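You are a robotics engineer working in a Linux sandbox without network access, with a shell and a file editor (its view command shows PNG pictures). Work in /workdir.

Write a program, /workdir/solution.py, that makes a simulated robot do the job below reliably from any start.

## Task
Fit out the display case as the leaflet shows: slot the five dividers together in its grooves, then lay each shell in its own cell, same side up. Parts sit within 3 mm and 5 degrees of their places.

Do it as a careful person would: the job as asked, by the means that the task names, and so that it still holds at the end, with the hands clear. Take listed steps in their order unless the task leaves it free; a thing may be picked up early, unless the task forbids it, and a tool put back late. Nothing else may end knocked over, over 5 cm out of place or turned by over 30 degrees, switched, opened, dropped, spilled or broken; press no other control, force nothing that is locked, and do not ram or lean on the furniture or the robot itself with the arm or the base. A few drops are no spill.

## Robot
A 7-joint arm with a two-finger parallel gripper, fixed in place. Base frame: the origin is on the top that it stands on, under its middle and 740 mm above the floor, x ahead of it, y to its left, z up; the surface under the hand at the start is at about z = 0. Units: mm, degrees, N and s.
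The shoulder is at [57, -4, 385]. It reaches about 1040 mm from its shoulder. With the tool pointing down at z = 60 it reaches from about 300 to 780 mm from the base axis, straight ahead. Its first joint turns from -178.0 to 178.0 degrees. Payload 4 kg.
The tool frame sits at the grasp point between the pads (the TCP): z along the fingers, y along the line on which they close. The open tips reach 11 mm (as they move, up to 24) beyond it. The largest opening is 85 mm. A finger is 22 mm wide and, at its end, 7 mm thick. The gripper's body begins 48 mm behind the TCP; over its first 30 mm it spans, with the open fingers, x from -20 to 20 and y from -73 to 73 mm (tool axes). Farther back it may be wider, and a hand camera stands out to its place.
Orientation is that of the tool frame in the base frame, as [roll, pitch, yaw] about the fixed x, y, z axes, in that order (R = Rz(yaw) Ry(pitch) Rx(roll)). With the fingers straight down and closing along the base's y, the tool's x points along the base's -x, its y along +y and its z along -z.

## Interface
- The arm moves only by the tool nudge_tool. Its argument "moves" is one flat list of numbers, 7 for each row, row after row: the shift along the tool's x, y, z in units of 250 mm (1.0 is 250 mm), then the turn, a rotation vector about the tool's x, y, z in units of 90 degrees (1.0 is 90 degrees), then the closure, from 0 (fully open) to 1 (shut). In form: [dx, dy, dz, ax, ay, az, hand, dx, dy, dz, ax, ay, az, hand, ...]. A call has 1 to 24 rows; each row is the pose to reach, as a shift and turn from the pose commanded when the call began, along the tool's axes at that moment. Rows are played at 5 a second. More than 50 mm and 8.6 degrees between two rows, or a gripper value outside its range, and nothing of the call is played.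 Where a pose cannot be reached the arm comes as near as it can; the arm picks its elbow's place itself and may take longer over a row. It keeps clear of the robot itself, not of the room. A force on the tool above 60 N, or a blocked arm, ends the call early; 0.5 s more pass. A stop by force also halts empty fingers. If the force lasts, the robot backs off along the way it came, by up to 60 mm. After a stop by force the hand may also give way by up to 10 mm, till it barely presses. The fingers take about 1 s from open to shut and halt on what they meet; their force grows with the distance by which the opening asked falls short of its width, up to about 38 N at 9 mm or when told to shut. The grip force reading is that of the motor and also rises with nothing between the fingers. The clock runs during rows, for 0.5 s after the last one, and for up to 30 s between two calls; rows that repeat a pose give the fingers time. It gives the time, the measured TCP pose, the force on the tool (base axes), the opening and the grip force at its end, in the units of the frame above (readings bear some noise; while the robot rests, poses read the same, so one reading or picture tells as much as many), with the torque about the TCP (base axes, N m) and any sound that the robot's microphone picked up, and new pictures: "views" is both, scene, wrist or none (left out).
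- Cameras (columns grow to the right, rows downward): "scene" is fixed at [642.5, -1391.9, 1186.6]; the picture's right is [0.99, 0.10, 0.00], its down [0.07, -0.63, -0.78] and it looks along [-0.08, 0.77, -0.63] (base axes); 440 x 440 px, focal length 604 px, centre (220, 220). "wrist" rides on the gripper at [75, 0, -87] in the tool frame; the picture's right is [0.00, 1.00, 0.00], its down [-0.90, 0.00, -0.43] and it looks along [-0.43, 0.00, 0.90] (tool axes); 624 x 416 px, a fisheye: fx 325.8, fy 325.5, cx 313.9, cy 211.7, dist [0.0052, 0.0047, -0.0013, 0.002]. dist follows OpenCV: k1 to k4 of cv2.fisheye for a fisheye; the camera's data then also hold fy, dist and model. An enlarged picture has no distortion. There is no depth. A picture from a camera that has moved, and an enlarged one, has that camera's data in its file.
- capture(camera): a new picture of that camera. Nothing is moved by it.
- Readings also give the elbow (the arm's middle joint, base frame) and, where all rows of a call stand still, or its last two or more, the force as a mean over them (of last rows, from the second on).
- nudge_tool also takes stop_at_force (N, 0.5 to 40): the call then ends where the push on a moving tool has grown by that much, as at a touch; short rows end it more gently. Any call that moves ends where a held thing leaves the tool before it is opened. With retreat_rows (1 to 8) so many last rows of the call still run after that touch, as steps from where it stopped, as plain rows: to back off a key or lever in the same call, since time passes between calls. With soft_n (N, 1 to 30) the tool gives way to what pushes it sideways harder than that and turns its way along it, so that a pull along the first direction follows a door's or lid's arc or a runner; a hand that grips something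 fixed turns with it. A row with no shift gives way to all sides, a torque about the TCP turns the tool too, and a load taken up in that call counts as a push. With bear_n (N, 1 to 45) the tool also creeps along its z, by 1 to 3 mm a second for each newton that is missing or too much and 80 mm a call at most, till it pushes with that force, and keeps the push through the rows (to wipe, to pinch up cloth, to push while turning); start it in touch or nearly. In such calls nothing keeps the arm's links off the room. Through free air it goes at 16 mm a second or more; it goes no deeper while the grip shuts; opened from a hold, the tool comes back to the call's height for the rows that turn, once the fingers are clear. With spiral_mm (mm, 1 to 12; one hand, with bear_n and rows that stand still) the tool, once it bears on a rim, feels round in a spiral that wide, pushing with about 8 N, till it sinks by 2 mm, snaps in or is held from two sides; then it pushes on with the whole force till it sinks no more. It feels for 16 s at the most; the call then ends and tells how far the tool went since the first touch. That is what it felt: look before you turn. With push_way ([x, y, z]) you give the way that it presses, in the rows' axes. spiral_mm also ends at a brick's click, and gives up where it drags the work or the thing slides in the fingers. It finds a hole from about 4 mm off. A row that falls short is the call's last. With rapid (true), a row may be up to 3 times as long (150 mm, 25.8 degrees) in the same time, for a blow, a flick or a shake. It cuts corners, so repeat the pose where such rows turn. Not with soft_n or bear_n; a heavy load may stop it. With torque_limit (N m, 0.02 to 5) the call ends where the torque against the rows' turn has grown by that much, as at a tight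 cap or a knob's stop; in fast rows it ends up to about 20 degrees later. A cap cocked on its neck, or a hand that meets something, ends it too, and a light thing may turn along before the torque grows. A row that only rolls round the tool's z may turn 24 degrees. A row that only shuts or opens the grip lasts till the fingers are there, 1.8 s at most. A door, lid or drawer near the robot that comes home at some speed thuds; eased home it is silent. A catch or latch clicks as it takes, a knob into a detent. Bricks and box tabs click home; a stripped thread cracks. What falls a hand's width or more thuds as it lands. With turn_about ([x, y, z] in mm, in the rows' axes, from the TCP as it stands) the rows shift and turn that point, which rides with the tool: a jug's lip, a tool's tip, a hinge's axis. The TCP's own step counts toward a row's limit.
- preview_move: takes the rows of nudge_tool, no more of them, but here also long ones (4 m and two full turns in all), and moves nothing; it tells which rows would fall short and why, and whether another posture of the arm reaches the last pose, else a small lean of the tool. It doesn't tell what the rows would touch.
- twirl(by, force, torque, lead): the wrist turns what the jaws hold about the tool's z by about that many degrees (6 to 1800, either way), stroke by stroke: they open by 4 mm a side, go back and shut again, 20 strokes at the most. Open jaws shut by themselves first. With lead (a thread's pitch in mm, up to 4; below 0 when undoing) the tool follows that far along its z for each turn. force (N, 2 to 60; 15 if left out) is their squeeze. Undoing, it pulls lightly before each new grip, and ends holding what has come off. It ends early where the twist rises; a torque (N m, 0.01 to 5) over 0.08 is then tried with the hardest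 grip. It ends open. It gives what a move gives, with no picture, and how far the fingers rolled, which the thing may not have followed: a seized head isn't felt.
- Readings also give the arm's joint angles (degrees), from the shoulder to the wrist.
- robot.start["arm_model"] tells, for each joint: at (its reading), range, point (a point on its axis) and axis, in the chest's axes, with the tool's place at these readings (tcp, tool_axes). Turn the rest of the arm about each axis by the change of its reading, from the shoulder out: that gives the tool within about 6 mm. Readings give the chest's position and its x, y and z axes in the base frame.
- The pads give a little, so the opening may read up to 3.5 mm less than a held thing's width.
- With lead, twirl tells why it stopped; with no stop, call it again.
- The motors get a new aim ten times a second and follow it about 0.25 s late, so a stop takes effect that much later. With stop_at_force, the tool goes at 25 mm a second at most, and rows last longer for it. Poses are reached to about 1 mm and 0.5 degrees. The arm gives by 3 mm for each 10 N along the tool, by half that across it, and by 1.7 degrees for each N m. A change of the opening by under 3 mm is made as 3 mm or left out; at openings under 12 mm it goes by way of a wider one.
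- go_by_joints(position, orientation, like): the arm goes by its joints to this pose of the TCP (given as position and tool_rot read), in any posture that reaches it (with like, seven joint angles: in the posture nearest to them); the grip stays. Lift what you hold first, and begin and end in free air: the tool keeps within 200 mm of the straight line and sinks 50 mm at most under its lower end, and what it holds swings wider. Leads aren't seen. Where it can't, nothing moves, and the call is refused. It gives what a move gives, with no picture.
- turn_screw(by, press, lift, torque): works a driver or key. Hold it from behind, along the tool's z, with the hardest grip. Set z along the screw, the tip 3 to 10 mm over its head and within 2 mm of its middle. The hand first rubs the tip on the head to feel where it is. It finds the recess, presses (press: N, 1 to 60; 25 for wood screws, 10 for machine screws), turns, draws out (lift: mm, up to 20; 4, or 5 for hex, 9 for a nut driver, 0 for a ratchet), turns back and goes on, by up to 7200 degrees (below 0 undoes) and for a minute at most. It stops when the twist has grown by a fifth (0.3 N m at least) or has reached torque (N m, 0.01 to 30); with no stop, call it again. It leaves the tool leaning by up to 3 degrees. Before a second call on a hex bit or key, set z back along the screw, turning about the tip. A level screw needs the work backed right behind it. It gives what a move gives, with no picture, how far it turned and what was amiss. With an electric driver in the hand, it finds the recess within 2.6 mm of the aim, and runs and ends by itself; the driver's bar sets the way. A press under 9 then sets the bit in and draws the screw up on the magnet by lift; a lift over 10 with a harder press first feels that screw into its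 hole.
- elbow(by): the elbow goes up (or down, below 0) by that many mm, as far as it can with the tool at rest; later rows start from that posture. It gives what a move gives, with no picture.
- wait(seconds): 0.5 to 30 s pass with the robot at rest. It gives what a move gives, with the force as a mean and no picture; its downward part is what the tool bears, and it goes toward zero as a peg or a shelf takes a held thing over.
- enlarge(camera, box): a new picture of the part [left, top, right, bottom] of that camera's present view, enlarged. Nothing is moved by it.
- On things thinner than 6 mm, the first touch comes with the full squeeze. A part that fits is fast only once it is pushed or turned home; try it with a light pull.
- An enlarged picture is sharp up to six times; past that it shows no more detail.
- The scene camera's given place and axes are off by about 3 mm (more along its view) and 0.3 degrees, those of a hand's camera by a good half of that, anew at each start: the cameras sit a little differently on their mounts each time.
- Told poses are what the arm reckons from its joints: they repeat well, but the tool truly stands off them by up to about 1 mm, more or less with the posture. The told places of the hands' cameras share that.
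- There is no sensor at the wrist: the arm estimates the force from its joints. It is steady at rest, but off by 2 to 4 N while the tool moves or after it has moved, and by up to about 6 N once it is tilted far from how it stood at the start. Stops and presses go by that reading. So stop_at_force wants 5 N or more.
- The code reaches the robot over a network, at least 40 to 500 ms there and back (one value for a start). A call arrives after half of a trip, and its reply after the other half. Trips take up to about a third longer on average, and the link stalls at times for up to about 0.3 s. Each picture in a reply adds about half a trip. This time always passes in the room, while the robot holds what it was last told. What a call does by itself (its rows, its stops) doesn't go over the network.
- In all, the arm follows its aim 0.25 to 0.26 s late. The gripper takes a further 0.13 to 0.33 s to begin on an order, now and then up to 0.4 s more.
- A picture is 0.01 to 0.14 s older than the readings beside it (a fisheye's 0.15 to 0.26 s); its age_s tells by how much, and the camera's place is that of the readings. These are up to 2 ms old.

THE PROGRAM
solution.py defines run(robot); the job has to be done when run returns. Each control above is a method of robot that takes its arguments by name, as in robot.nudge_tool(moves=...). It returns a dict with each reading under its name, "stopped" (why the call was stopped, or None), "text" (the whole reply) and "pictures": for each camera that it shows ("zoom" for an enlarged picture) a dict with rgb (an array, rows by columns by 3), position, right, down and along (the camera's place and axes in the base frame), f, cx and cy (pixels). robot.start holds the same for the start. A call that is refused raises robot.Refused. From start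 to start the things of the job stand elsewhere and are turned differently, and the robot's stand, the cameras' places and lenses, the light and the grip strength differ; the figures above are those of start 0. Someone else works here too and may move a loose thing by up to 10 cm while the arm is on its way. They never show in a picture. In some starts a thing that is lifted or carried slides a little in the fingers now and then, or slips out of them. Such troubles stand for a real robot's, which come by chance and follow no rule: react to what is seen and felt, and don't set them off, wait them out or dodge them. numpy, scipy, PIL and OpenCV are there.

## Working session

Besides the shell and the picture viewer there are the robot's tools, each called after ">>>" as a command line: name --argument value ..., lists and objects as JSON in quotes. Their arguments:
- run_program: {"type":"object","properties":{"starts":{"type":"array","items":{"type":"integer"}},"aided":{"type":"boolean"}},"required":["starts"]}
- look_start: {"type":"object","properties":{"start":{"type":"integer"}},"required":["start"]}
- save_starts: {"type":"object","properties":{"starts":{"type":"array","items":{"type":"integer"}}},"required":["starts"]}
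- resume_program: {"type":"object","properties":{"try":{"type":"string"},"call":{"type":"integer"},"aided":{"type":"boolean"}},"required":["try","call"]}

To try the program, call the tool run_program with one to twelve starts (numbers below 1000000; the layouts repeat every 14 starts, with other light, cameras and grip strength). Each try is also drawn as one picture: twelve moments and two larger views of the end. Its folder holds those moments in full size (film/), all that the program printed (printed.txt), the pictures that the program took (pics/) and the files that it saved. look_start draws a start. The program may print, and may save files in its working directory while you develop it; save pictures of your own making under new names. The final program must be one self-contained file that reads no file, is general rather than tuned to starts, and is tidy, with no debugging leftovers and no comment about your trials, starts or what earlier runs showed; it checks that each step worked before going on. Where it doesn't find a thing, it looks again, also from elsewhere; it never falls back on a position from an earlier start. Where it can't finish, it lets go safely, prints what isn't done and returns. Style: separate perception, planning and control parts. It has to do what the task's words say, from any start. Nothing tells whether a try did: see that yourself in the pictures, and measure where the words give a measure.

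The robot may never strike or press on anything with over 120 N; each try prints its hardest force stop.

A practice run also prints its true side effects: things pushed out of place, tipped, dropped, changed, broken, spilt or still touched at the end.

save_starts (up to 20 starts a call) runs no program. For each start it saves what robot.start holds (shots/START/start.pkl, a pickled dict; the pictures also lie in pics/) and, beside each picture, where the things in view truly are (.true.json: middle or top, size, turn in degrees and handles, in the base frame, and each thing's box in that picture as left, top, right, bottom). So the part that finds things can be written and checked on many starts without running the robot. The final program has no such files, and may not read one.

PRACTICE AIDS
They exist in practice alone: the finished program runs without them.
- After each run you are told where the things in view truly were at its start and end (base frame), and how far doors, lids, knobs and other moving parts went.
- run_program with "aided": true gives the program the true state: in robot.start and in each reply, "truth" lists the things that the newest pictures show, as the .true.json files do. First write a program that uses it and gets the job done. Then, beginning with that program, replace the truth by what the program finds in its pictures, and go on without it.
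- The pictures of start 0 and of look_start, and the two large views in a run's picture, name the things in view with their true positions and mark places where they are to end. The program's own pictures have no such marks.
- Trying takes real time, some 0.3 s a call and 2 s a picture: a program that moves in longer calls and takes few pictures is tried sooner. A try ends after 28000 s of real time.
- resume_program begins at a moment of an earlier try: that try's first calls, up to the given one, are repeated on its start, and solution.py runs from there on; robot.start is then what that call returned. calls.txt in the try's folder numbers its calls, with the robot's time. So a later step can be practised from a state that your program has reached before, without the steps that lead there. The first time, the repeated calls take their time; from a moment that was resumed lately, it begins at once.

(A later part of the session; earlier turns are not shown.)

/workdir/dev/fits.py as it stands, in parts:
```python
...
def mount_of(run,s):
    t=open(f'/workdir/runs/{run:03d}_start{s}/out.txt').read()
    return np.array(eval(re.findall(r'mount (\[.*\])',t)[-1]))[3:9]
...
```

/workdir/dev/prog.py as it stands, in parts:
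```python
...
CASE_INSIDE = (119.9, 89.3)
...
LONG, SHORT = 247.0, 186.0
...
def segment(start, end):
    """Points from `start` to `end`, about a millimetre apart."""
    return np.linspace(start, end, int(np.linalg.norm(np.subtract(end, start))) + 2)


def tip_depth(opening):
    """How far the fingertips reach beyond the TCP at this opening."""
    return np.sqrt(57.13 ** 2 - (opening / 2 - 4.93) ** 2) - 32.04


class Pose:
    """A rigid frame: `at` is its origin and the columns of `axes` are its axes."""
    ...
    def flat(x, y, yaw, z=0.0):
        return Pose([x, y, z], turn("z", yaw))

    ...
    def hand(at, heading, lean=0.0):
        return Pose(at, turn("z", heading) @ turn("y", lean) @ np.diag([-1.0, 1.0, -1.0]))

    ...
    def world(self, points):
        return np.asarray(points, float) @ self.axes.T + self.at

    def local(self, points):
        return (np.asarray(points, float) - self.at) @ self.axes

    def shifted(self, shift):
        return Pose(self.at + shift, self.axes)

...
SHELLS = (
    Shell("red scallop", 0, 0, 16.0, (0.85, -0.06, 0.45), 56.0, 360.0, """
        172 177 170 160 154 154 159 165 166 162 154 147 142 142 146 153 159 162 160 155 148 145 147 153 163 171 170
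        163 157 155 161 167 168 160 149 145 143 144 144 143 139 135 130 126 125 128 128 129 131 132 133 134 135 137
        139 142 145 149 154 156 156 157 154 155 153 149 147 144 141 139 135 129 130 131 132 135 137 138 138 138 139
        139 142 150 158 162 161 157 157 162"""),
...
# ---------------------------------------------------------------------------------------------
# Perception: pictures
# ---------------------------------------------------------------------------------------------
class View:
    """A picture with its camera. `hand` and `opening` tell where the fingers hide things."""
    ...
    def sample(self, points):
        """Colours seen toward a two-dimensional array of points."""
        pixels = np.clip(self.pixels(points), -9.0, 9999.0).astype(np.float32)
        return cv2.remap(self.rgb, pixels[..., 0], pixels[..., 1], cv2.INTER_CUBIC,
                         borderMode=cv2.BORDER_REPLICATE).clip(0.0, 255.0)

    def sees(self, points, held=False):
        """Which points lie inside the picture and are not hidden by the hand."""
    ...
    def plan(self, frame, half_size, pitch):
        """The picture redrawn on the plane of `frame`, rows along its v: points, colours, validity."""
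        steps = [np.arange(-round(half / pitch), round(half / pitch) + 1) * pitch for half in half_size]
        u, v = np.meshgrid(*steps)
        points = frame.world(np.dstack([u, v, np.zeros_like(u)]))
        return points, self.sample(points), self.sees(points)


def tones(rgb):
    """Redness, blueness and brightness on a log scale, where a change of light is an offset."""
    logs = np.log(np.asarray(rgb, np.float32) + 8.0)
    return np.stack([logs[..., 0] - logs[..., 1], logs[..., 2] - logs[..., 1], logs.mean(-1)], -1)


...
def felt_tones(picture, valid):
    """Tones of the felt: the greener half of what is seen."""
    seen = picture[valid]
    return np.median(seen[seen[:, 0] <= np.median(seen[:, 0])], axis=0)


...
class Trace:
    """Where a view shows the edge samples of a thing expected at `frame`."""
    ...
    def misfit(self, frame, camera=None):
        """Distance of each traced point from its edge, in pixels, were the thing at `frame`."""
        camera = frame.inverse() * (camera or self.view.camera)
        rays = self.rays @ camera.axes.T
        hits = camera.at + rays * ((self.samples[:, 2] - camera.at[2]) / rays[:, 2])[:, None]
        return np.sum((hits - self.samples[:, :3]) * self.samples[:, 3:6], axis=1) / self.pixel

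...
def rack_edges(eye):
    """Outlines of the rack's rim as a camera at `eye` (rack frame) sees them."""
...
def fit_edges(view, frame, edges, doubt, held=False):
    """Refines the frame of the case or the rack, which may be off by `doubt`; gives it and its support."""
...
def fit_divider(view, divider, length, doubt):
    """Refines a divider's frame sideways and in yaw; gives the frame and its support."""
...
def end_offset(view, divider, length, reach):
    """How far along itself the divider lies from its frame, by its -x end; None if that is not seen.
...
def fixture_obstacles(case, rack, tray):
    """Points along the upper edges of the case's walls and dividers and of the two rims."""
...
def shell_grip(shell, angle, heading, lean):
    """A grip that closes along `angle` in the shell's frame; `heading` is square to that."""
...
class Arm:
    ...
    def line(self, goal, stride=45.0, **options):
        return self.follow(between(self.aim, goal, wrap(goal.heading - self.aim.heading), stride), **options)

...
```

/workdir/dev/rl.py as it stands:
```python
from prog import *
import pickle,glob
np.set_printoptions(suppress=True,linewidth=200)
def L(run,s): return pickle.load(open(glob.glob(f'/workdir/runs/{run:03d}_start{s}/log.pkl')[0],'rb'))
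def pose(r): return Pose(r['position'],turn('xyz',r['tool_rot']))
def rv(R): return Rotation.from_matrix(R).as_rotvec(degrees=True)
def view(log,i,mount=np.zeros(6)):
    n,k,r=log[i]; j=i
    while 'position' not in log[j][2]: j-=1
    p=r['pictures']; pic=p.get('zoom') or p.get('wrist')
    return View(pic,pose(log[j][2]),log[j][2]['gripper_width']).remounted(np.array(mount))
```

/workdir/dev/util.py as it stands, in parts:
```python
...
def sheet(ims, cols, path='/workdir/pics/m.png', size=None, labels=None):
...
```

>>> run_program --starts '[0]'

```text
start 0: the program ran to its end; ended at 19 s after 10 calls; force stops 0; side effects: none; picture: runs/021_start0/film.png
truly, at the start (base frame, mm): display case middle [472.0, -66.0, 20.0], turned -46.0 degrees; long divider middle [195.0, 161.0, 19.0], turned -42.0 degrees; long divider middle [249.0, 221.0, 19.0], turned -42.0 degrees; short divider middle [168.0, 131.0, 19.0], turned -42.0 degrees; short divider middle [222.0, 191.0, 19.0], turned -42.0 degrees; short divider middle [275.0, 250.0, 19.0], turned -42.0 degrees; scallop shell middle [697.0, -236.0, 16.0], turned 29.0 degrees; cockle shell middle [655.0, -369.0, 19.0], turned 44.0 degrees; mussel shell middle [696.0, -147.0, 16.0], turned 53.0 degrees; clam shell middle [654.0, -280.0, 16.0], turned 68.0 degrees; whelk shell middle [786.0, -238.0, 18.0], turned 27.0 degrees; snail shell middle [564.0, -279.0, 19.0], turned 20.0 degrees; turret shell middle [699.0, -325.0, 16.0], turned 55.0 degrees; periwinkle shell middle [741.0, -193.0, 18.0], turned 40.0 degrees; urchin shell middle [608.0, -235.0, 18.0], turned 31.0 degrees; tiger cowrie shell middle [743.0, -282.0, 18.0], turned 66.0 degrees
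truly, at the end (base frame, mm): display case middle [472.0, -66.0, 20.0], turned -46.0 degrees; long divider middle [195.0, 161.0, 19.0], turned -42.0 degrees; long divider middle [249.0, 221.0, 19.0], turned -42.0 degrees; short divider middle [168.0, 131.0, 19.0], turned -42.0 degrees; short divider middle [222.0, 191.0, 19.0], turned -42.0 degrees; short divider middle [275.0, 250.0, 19.0], turned -42.0 degrees; scallop shell middle [697.0, -236.0, 16.0], turned 29.0 degrees; cockle shell middle [655.0, -369.0, 19.0], turned 44.0 degrees; mussel shell middle [696.0, -147.0, 16.0], turned 53.0 degrees; clam shell middle [654.0, -280.0, 16.0], turned 68.0 degrees; whelk shell middle [786.0, -238.0, 18.0], turned 27.0 degrees; snail shell middle [564.0, -279.0, 19.0], turned 20.0 degrees; turret shell middle [699.0, -325.0, 16.0], turned 55.0 degrees; periwinkle shell middle [741.0, -193.0, 18.0], turned 40.0 degrees; urchin shell middle [608.0, -235.0, 18.0], turned 31.0 degrees; tiger cowrie shell middle [743.0, -282.0, 18.0], turned 66.0 degrees
[5 7s] [ 560.2 -379.4  429.6] 30.0
[10 19s] [ 560.2 -379.9  429.9] 30.0
```

```bash
cd /workdir/dev; cat > v6.py <<'E'
from fits import *
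log=L(21,0); ims=[]
k=0
for i,(n,kw,r) in enumerate(log):
    if n=='enlarge':
        h=pose(log[i-1][2]); v=View(r['pictures']['zoom'])
        a=h.axes[:,1] if k==0 else h.axes[:,0]
        f=Pose(h.world([0,0,-20]),np.column_stack([a,h.axes[:,2],np.cross(a,h.axes[:,2])]))
        if k==1: f=f.shifted(-19*h.axes[:,1])
        p,c,val=v.plan(f,(66,66),0.25); c=c.copy(); k+=1
        for u in range(-60,61,10):
            x=int((u+66)*4); cv2.line(c,(x,0),(x,8),(255,0,0)); cv2.putText(c,str(u),(x-12,20),0,0.4,(255,0,0))
            cv2.line(c,(0,x),(8,x),(255,0,0)); cv2.putText(c,str(u-20),(10,x+4),0,0.4,(255,0,0))
        ims.append(c)
sheet(ims,2,size=640)
E
python3 v6.py
```

```text
(no output)
```

View /workdir/pics/m.png

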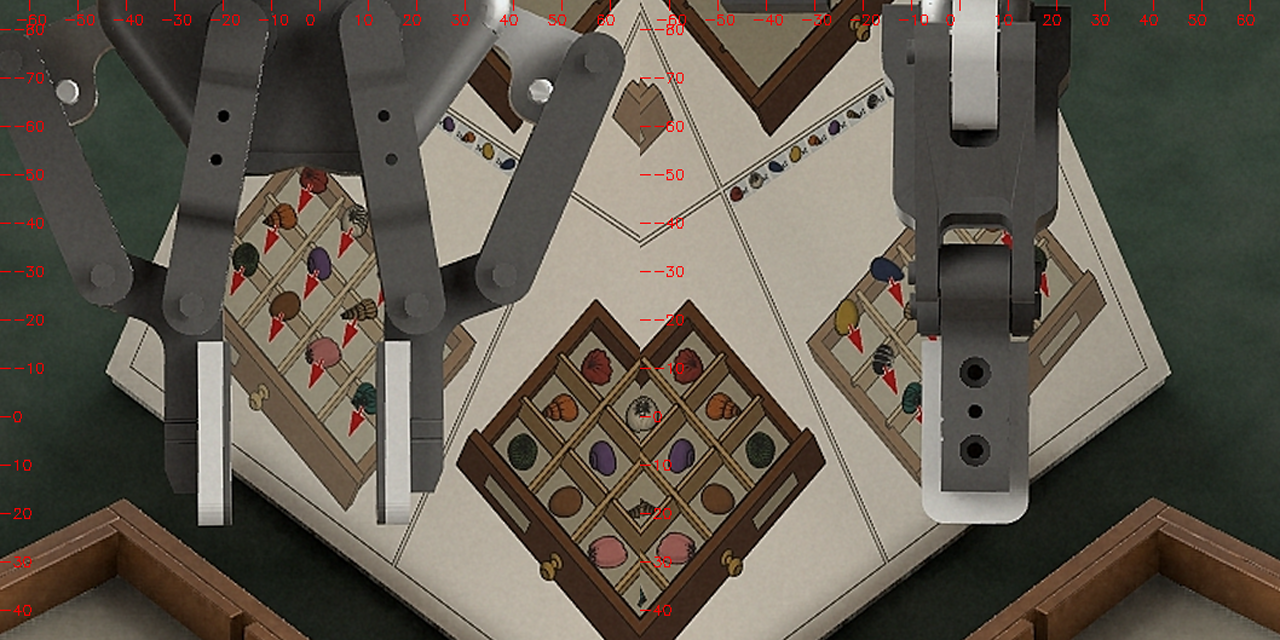

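```bash
cd /workdir/dev; cat > t_back.py <<'E'
from fits import *
def clear(hand,o,obs,slope):
    p=hand.local(obs); h=tip_depth(o)-p[:,2]; y=np.abs(p[:,1])-o/2; x=np.abs(p[:,0])
    pad=np.where(h>0,np.maximum(x-11,np.maximum(y-7,-y)),20)
    t=np.minimum(12+0.25*(h-6.7),13.6) if not slope else 12+0.42*(h-6.7)
    back=np.where(h>6.7,np.maximum(x-7,np.maximum(y-t,-y)),20)
    return pad.min(),back.min()
for run,s in ((19,301),(19,302),(20,303),(20,305)):
    log=L(run,s); t=open(f'/workdir/runs/{run:03d}_start{s}/out.txt').read()
    M=mount_of(run,s)
    ov=re.findall(r'overview \S+ \S+ \((.*?)\)',t)[-1]; case=Pose.flat(*eval(ov))
    i=int(re.findall(r'\[(\d+) \d+s\] overview',t)[-1]); case,_=fit_edges(view(log,i,M),case,case_edges,2)
    obs=fixture_obstacles(case,Pose([9999,0,0]),Pose([9999,0,0]))
    first=int(re.findall(r'\[(\d+) \d+s\]\s+gripped',t)[0]); out=[]
    for i in range(first,len(log)):
        n,k,r=log[i]
        if n=='nudge_tool' and not isinstance(r,str) and r['position'][2]<50:
            h=pose(r); o=r['gripper_width']
            if np.all(np.abs(case.local(h.at)[:2])<CASE_INSIDE):
                a,b=clear(h,o,obs,0); c=clear(h,o,obs,1)[1]
                if b<0.5 or r['stopped']: out.append(f"{i}:z{h.world([0,0,tip_depth(o)])[2]:.0f} o{o:.0f} {a:.1f} {b:.1f} {c:.1f} F{np.linalg.norm(r['wrist_force']):.0f}{'S' if r['stopped'] else ''}")
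    print(s,len(out),' | '.join(out[:26]))
E
python3 t_back.py
```

```text
301 23 274:z11 o31 2.5 0.3 -1.4 F3 | 275:z11 o34 1.3 -0.9 -3.0 F3 | 285:z19 o35 1.2 0.2 -0.0 F4S | 318:z10 o28 2.4 -0.1 -2.2 F4 | 319:z11 o31 1.5 -0.9 -3.1 F2 | 340:z10 o28 1.8 -1.2 -3.8 F1 | 361:z10 o31 1.4 -1.0 -3.5 F3 | 369:z11 o28 3.0 0.5 -2.0 F1 | 373:z9 o31 2.1 -0.5 -3.0 F5 | 385:z10 o31 2.4 -0.4 -2.9 F2 | 409:z13 o27 2.6 0.3 -1.0 F2 | 430:z11 o27 6.6 0.2 -3.4 F2 | 439:z11 o30 5.6 -0.8 -4.4 F2 | 499:z10 o28 5.2 -0.5 -4.1 F3 | 507:z11 o28 5.2 -0.6 -3.7 F1 | 511:z11 o28 4.4 -1.0 -4.2 F2 | 526:z11 o28 4.8 -0.5 -3.7 F3 | 530:z11 o28 4.6 -1.1 -4.6 F1 | 752:z11 o32 1.5 0.3 -1.7 F1 | 772:z10 o22 4.4 0.3 -2.6 F3 | 773:z10 o26 4.0 0.1 -2.9 F3 | 935:z10 o29 3.0 1.6 0.2 F3S | 936:z10 o34 1.9 0.1 -0.7 F2
302 19 299:z11 o31 2.3 -0.1 -2.2 F3 | 300:z10 o34 1.5 -0.8 -2.9 F3 | 322:z10 o31 2.1 0.0 -2.2 F1 | 343:z11 o28 2.5 -0.4 -2.8 F0 | 364:z10 o31 2.4 -0.4 -2.9 F2 | 387:z12 o20 5.3 3.2 0.8 F2S | 400:z13 o28 2.7 0.4 -1.4 F1 | 421:z10 o28 5.2 -1.2 -5.1 F3 | 462:z11 o22 5.7 0.0 -3.4 F2 | 463:z11 o28 5.1 -0.6 -3.8 F2 | 478:z12 o28 4.3 -1.4 -4.1 F3 | 479:z11 o21 6.1 0.4 -3.1 F1 | 482:z11 o28 4.0 -1.2 -4.3 F2 | 503:z11 o34 1.3 -0.5 -1.3 F1 | 524:z12 o29 2.3 -0.5 -2.5 F3 | 545:z10 o32 0.8 -0.6 -1.3 F2 | 553:z10 o29 1.3 0.3 -0.8 F2 | 557:z11 o30 0.5 -0.2 -1.4 F2 | 578:z11 o27 3.7 -0.1 -1.9 F1
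303 17 244:z10 o31 2.2 0.1 -2.2 F3 | 245:z11 o34 1.4 -0.9 -2.9 F2 | 266:z10 o28 2.7 0.5 -1.9 F1 | 267:z10 o30 1.9 -0.4 -2.6 F1 | 288:z10 o28 2.4 -0.5 -3.0 F1 | 309:z10 o30 2.3 -0.4 -2.9 F2 | 380:z10 o27 6.1 -0.3 -4.2 F2 | 422:z10 o28 4.5 -1.3 -5.0 F2 | 443:z10 o35 1.4 -0.2 -1.3 F1 | 464:z13 o29 1.3 -0.6 -1.9 F1 | 472:z14 o29 2.3 0.4 -0.6 F2 | 475:z13 o24 2.5 0.3 -0.5 F2 | 476:z14 o29 1.3 -0.6 -1.6 F1 | 497:z11 o32 1.3 0.3 -0.9 F1 | 505:z11 o32 1.9 0.4 -1.3 F1 | 529:z10 o21 6.3 2.2 -0.8 F3S | 530:z10 o26 4.4 0.4 -2.5 F3
305 28 326:z10 o31 1.8 -0.4 -2.9 F1 | 327:z10 o34 1.0 -1.4 -3.8 F0 | 348:z10 o28 1.5 -0.8 -3.0 F2 | 349:z10 o31 0.7 -1.8 -4.0 F1 | 369:z10 o20 2.9 0.1 -2.6 F3 | 370:z10 o28 0.8 -2.0 -4.7 F3 | 390:z10 o26 2.3 -0.2 -2.5 F2 | 391:z10 o30 0.3 -2.1 -4.7 F2 | 412:z14 o27 2.6 0.3 -1.7 F2 | 424:z13 o27 1.8 -0.2 -2.1 F3 | 445:z10 o28 6.2 -0.2 -3.9 F2 | 454:z24 o31 4.6 20.0 20.0 F2S | 455:z24 o31 4.6 20.0 20.0 F2S | 509:z10 o21 5.5 -0.3 -4.1 F1 | 510:z10 o28 2.8 -3.0 -6.5 F3 | 518:z11 o28 3.0 -2.7 -6.1 F3 | 519:z10 o21 6.1 0.4 -3.2 F3 | 520:z15 o21 6.2 0.0 -1.9 F3 | 521:z10 o21 6.1 0.0 -3.6 F2 | 522:z10 o28 3.1 -3.1 -6.7 F4 | 543:z10 o34 1.3 -0.3 -1.7 F2 | 563:z13 o24 2.1 0.1 -1.0 F2 | 564:z13 o29 1.0 -1.1 -2.1 F4 | 572:z14 o29 1.3 -0.6 -1.6 F1 | 575:z13 o24 2.1 0.4 -0.7 F3 | 576:z13 o29 0.6 -1.2 -2.0 F3
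```

```bash
cd /workdir/dev; cat > t_back2.py <<'E'
from fits import *
def clear(hand,o,obs):
    p=hand.local(obs); h=tip_depth(o)-p[:,2]; y=np.abs(p[:,1])-o/2; x=np.abs(p[:,0])
    pad=np.where(h>0,np.maximum(x-11,np.maximum(y-7,-y)),20)
    t=np.minimum(12+0.25*(h-6.7),13.6)
    back=np.where(h>6.7,np.maximum(x-7,np.maximum(y-t,-y)),20)
    return min(pad.min(),back.min())
obs=fixture_obstacles(Pose([0,0,0]),Pose([9999,0,0]),Pose([9999,0,0]))
for sh in SHELLS:
    row=[]
    for tw in range(-36,37,12):
        g=shell_grip(sh,sh.grip+tw,sh.grip+tw+90,0); h=sh.cell*g.hand
        o=g.width-4
        while clear(h,o+0.25,obs)>0 and o<60: o+=0.25
        row.append(f'{g.width:4.1f}/{o-g.width:4.1f}')
    print(f'{sh.name[:12]:12} h{sh.height:.0f} {sh.grip:4.0f}',' '.join(row))
E
python3 t_back2.py; grep -hE "grip |gripped" ../runs/020_start30[35]/out.txt | sed -E 's/^\[[0-9]+ [0-9]+s\] +//; s/\[.*//' | tr '\n' ' ' | sed 's/gripped//g; s/grip /\n/g' | sort | tr '\n' ';'
```

```text
red scallop  h16   56 30.4/-4.0 31.1/-2.2 31.5/ 5.5 31.4/ 0.2 31.8/-3.8 31.3/-3.8 31.6/-4.0
white cockle h22  145 28.4/-1.8 28.0/ 0.8 27.7/ 8.2 27.9/ 3.0 27.8/-1.5 27.9/-2.5 28.2/-1.5
blue mussel  h17  152 27.6/-2.5 23.4/ 5.8 21.1/12.8 20.7/ 6.2 21.6/ 1.8 24.3/-0.8 28.6/-4.0
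yellow clam  h17   58 28.5/-2.0 27.2/ 3.5 26.3/10.5 25.8/ 5.0 25.9/ 1.8 26.7/-0.2 27.9/-2.0
orange whelk h20  125 31.7/-3.8 27.3/-0.2 23.8/ 1.0 20.1/ 4.8 21.0/14.2 21.9/ 6.2 23.9/-0.5
violet snail h22   91 25.8/ 5.5 24.1/ 3.8 22.0/ 5.0 20.2/ 7.5 22.3/ 4.5 24.2/ 4.2 25.9/ 7.0
cream turret h17  137 30.6/-3.5 26.5/-0.5 21.5/ 5.5 16.5/17.5 17.6/10.8 18.7/ 3.5 23.5/-1.2
black periwi h20   95 22.3/ 7.2 21.7/ 4.0 21.5/ 2.8 21.3/ 2.2 22.7/ 1.0 24.0/ 2.5 24.9/ 7.5
green urchin h20  132 29.5/-2.2 29.6/-2.5 29.5/ 0.2 29.4/ 6.5 29.5/ 2.2 29.5/-2.2 29.5/-3.5
tiger cowrie h20  150 28.1/-1.8 25.9/ 4.5 24.3/10.7 23.8/ 5.0 24.6/ 1.5 26.1/-0.2 28.5/-2.5
pink conch   h22  137 29.5/-4.0 27.2/-4.0 26.0/ 1.8 25.1/11.5 25.5/ 3.8 27.5/-1.8 30.8/-4.0
teal turban  h22  108 27.5/-0.2 24.8/ 2.5 22.8/ 4.0 21.4/ 1.5 23.4/ 2.0 25.1/ 7.5 26.6/ 5.8
;black periwinkle -175 0 21.3  -0.1  ;black periwinkle -175 0 21.3  -0.1   -0.1  ;blue mussel -118 0 20.7  -0.2  ;blue mussel -118 0 20.7  -0.3  ;cream turret -133 10 16.5  -0.1  ;cream turret -133 10 16.5  -0.2  ;green urchin -138 0 29.4  -0.2  ;green urchin -138 0 29.4  -0.2  ;orange whelk -145 10 20.1  0.4  ;orange whelk -145 18 20.1  -0.2   -0.2  ;pink conch -133 0 25.1  -0.3  ;pink conch -133 0 25.1  -0.3   0.2  ;red scallop -214 0 31.4  -0.1  ;red scallop -214 0 31.4  -0.1  ;teal turban -162 0 21.4  -0.2  ;teal turban -162 0 21.4  0.2  ;tiger cowrie -144 18 25.9  -1.1   -1.5  ;tiger cowrie -144 18 25.9  -1.1   -1.5  ;violet snail -179 0 20.2  -0.2  ;violet snail -179 0 20.2  -0.3  ;violet snail -179 0 20.2  -8.7  ;white cockle -125 0 27.9  -0.3  ;white cockle -125 0 27.9  -0.4  ;yellow clam -212 0 25.8  -0.2  ;yellow clam -212 0 25.8  -0.5  ;
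```

```bash
cd /workdir/dev; cat > t_wood.py <<'E'
from fits import *
ims=[]
for run,s in ((19,301),(19,302),(20,303),(20,304),(20,305),(20,307),(18,200),(18,203)):
    log=L(run,s); t=open(f'/workdir/runs/{run:03d}_start{s}/out.txt').read(); M=mount_of(run,s)
    m=re.findall(r'\[(\d+) \d+s\] overview \S+ \S+ \((.*?)\) \((.*?)\)',t)[0]; i=int(m[0]); case=Pose.flat(*eval(m[1])); rack=Pose.flat(*eval(m[2]))
    v=view(log,i,M); case,_=fit_edges(v,case,case_edges,2); rack,_=fit_edges(v,rack,rack_edges,4)
    _,c,val=v.plan(case,(300,300),6); felt=felt_tones(tones(c),val)
    def T(v,P): 
        P=P[v.sees(P)]
        return np.median(tones(v.sample(P[None]))[0]-felt,0).round(2) if len(P) else None
    j=int(re.findall(r'\[(\d+) \d+s\]\s+rack',t)[0]); w=view(log,j,M); rk,_=fit_edges(w,rack,rack_edges,4)
    print(s,'top',T(w,rk.world(segment((-100,38.3,30),(-50,38.3,30)))),'side',T(w,rk.world(segment((-110,-39,18),(-20,-39,18)))),'wall',T(v,case.world(segment((-50,95,25.7),(50,95,25.7)))),'lin',T(v,case.world(segment((-50,0,8),(50,0,8)))),T(v,case.world(segment((-50,84,8),(50,84,8)))),'base',T(w,rk.world(segment((-110,20,8),(-50,20,8)))))
E
python3 t_wood.py
```

```text
301 top [ 0.26 -0.16  1.07] side [ 0.28 -0.21  0.82] wall [ 0.51 -0.28  0.09] lin [0.16 0.03 0.82] [ 0.19  0.01 -0.02] base [ 0.38 -0.07 -0.36]
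302 top [ 0.27 -0.17  1.03] side [ 0.28 -0.2   0.74] wall [ 0.48 -0.24  0.31] lin [0.16 0.03 0.92] [0.18 0.   0.22] base [ 0.36 -0.06 -0.29]
303 top [ 0.27 -0.17  0.95] side [ 0.29 -0.2   0.77] wall [ 0.5  -0.26  0.04] lin [0.17 0.02 0.78] [ 0.19  0.   -0.06] base [ 0.4  -0.1  -0.54]
304 top [ 0.26 -0.16  0.8 ] side [ 0.3  -0.21  0.49] wall [ 0.52 -0.29  0.13] lin [0.17 0.02 0.79] [ 0.19 -0.    0.07] base [ 0.37 -0.06 -0.49]
305 top [ 0.29 -0.19  0.63] side [ 0.3  -0.22  0.43] wall [ 0.5  -0.25  0.21] lin [0.17 0.03 0.86] [0.19 0.   0.03] base [ 0.36 -0.05 -0.61]
307 top [ 0.17 -0.16  0.92] side [ 0.3  -0.22  0.56] wall [ 0.5  -0.26  0.24] lin [0.17 0.02 0.83] [0.18 0.01 0.16] base [ 0.35 -0.03 -0.18]Traceback (most recent call last):
  File "/workdir/dev/t_wood.py", line 5, in <module>
    m=re.findall(r'\[(\d+) \d+s\] overview \S+ \S+ \((.*?)\) \((.*?)\)',t)[0]; i=int(m[0]); case=Pose.flat(*eval(m[1])); rack=Pose.flat(*eval(m[2]))
      ~~~~~~~~~~~~~~~~~~~~~~~~~~~~~~~~~~~~~~~~~~~~~~~~~~~~~~~~~~~~~~~~~~~~^^^
IndexError: list index out of range
```

```bash
cd /workdir/dev; cat > t_rack2.py <<'E'
from fits import *
import prog
for run,s in ((19,301),(19,302),(20,303),(20,305),(20,307)):
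    log=L(run,s); t=open(f'/workdir/runs/{run:03d}_start{s}/out.txt').read(); M=mount_of(run,s)
    m=re.findall(r'\[(\d+) \d+s\] overview \S+ \S+ \((.*?)\) \((.*?)\)',t)[0]; rack=Pose.flat(*eval(m[2]))
    for j,slot,ln in list(zip([int(x) for x in re.findall(r'\[(\d+) \d+s\]\s+rack',t)],(40,-40),(LONG,LONG)))[:2]:
        w=view(log,j,M); rack,_=fit_edges(w,rack,rack_edges,4)
        f,sup=fit_divider(w,rack*Pose([0,slot,30]),ln,2); e=end_offset(w,f,ln,20)
        r=f*Pose([e or 0,-slot,-30]); eye=r.local(w.camera.at); S=rack_edges(eye); out=[]
        for k in range(8):
            key=np.unique(S[:,3:5]*10+np.round(np.sum(S[:,:2]*S[:,3:5],1))[:,None]*100*S[:,3:5]*np.sign(np.sum(S[:,:2]*S[:,3:5],1))[:,None],axis=0,return_inverse=True)[1].ravel()
            Sk=S[key==k]; tr=Trace(w,r,Sk,5)
            if len(tr.rays)>4:
                d=np.median(tr.misfit(r)*tr.pixel); n=Sk[0,3:5]; ax=int(abs(n[1])>0.5)
                out.append(f"{'uv'[ax]}{Sk[0,ax]+d*n[ax]:.1f}/z{Sk[0,2]:.0f}")
        print(s,slot,round(sup,2),e and round(e,1),eye.round(),*sorted(out))
E
python3 t_rack2.py
```

```text
301 40 0.98 1.6 [-74.  42. 227.] u-130.9/z8 u-135.2/z12 v-105.4/z8 v-109.0/z12 v106.1/z8 v109.9/z12
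301 -40 0.96 None [  9. -39. 234.] u-130.5/z8 u-132.8/z12 v-103.9/z8 v-107.1/z12 v107.2/z8 v109.6/z12
302 40 0.98 1.8 [-72.  43. 225.] u-131.2/z8 u-135.3/z12 v-107.0/z8 v-109.6/z12 v105.7/z8 v110.0/z12
302 -40 0.99 2.4 [-68. -38. 229.] u-132.0/z8 u-136.1/z12 v-105.5/z8 v-109.6/z12 v105.8/z8 v109.8/z12
303 40 0.99 1.5 [-70.  42. 228.] u-130.8/z8 u-135.1/z12 v-105.5/z8 v-109.2/z12 v105.8/z8 v109.7/z12
303 -40 0.98 None [-46.  -3. 235.] u-129.3/z8 u-133.7/z12 v-105.2/z8 v-109.2/z12 v106.6/z8 v109.6/z12
305 40 0.99 1.7 [-77.  44. 222.] u-131.1/z8 u-135.2/z12 v-106.8/z8 v-109.1/z12 v106.2/z8 v109.9/z12
305 -40 0.95 3.1 [-49. -11. 223.] u-132.8/z8 u-136.3/z12 v-105.6/z8 v-109.3/z12 v107.2/z8 v109.8/z12
307 40 0.99 1.5 [-73.  43. 225.] u-130.9/z8 u-135.2/z12 v-105.3/z8 v-108.4/z12 v105.4/z8 v109.8/z12
307 -40 0.99 None [ 19. -39. 233.] v-104.9/z8 v-109.6/z12 v106.9/z8 v109.8/z12
```

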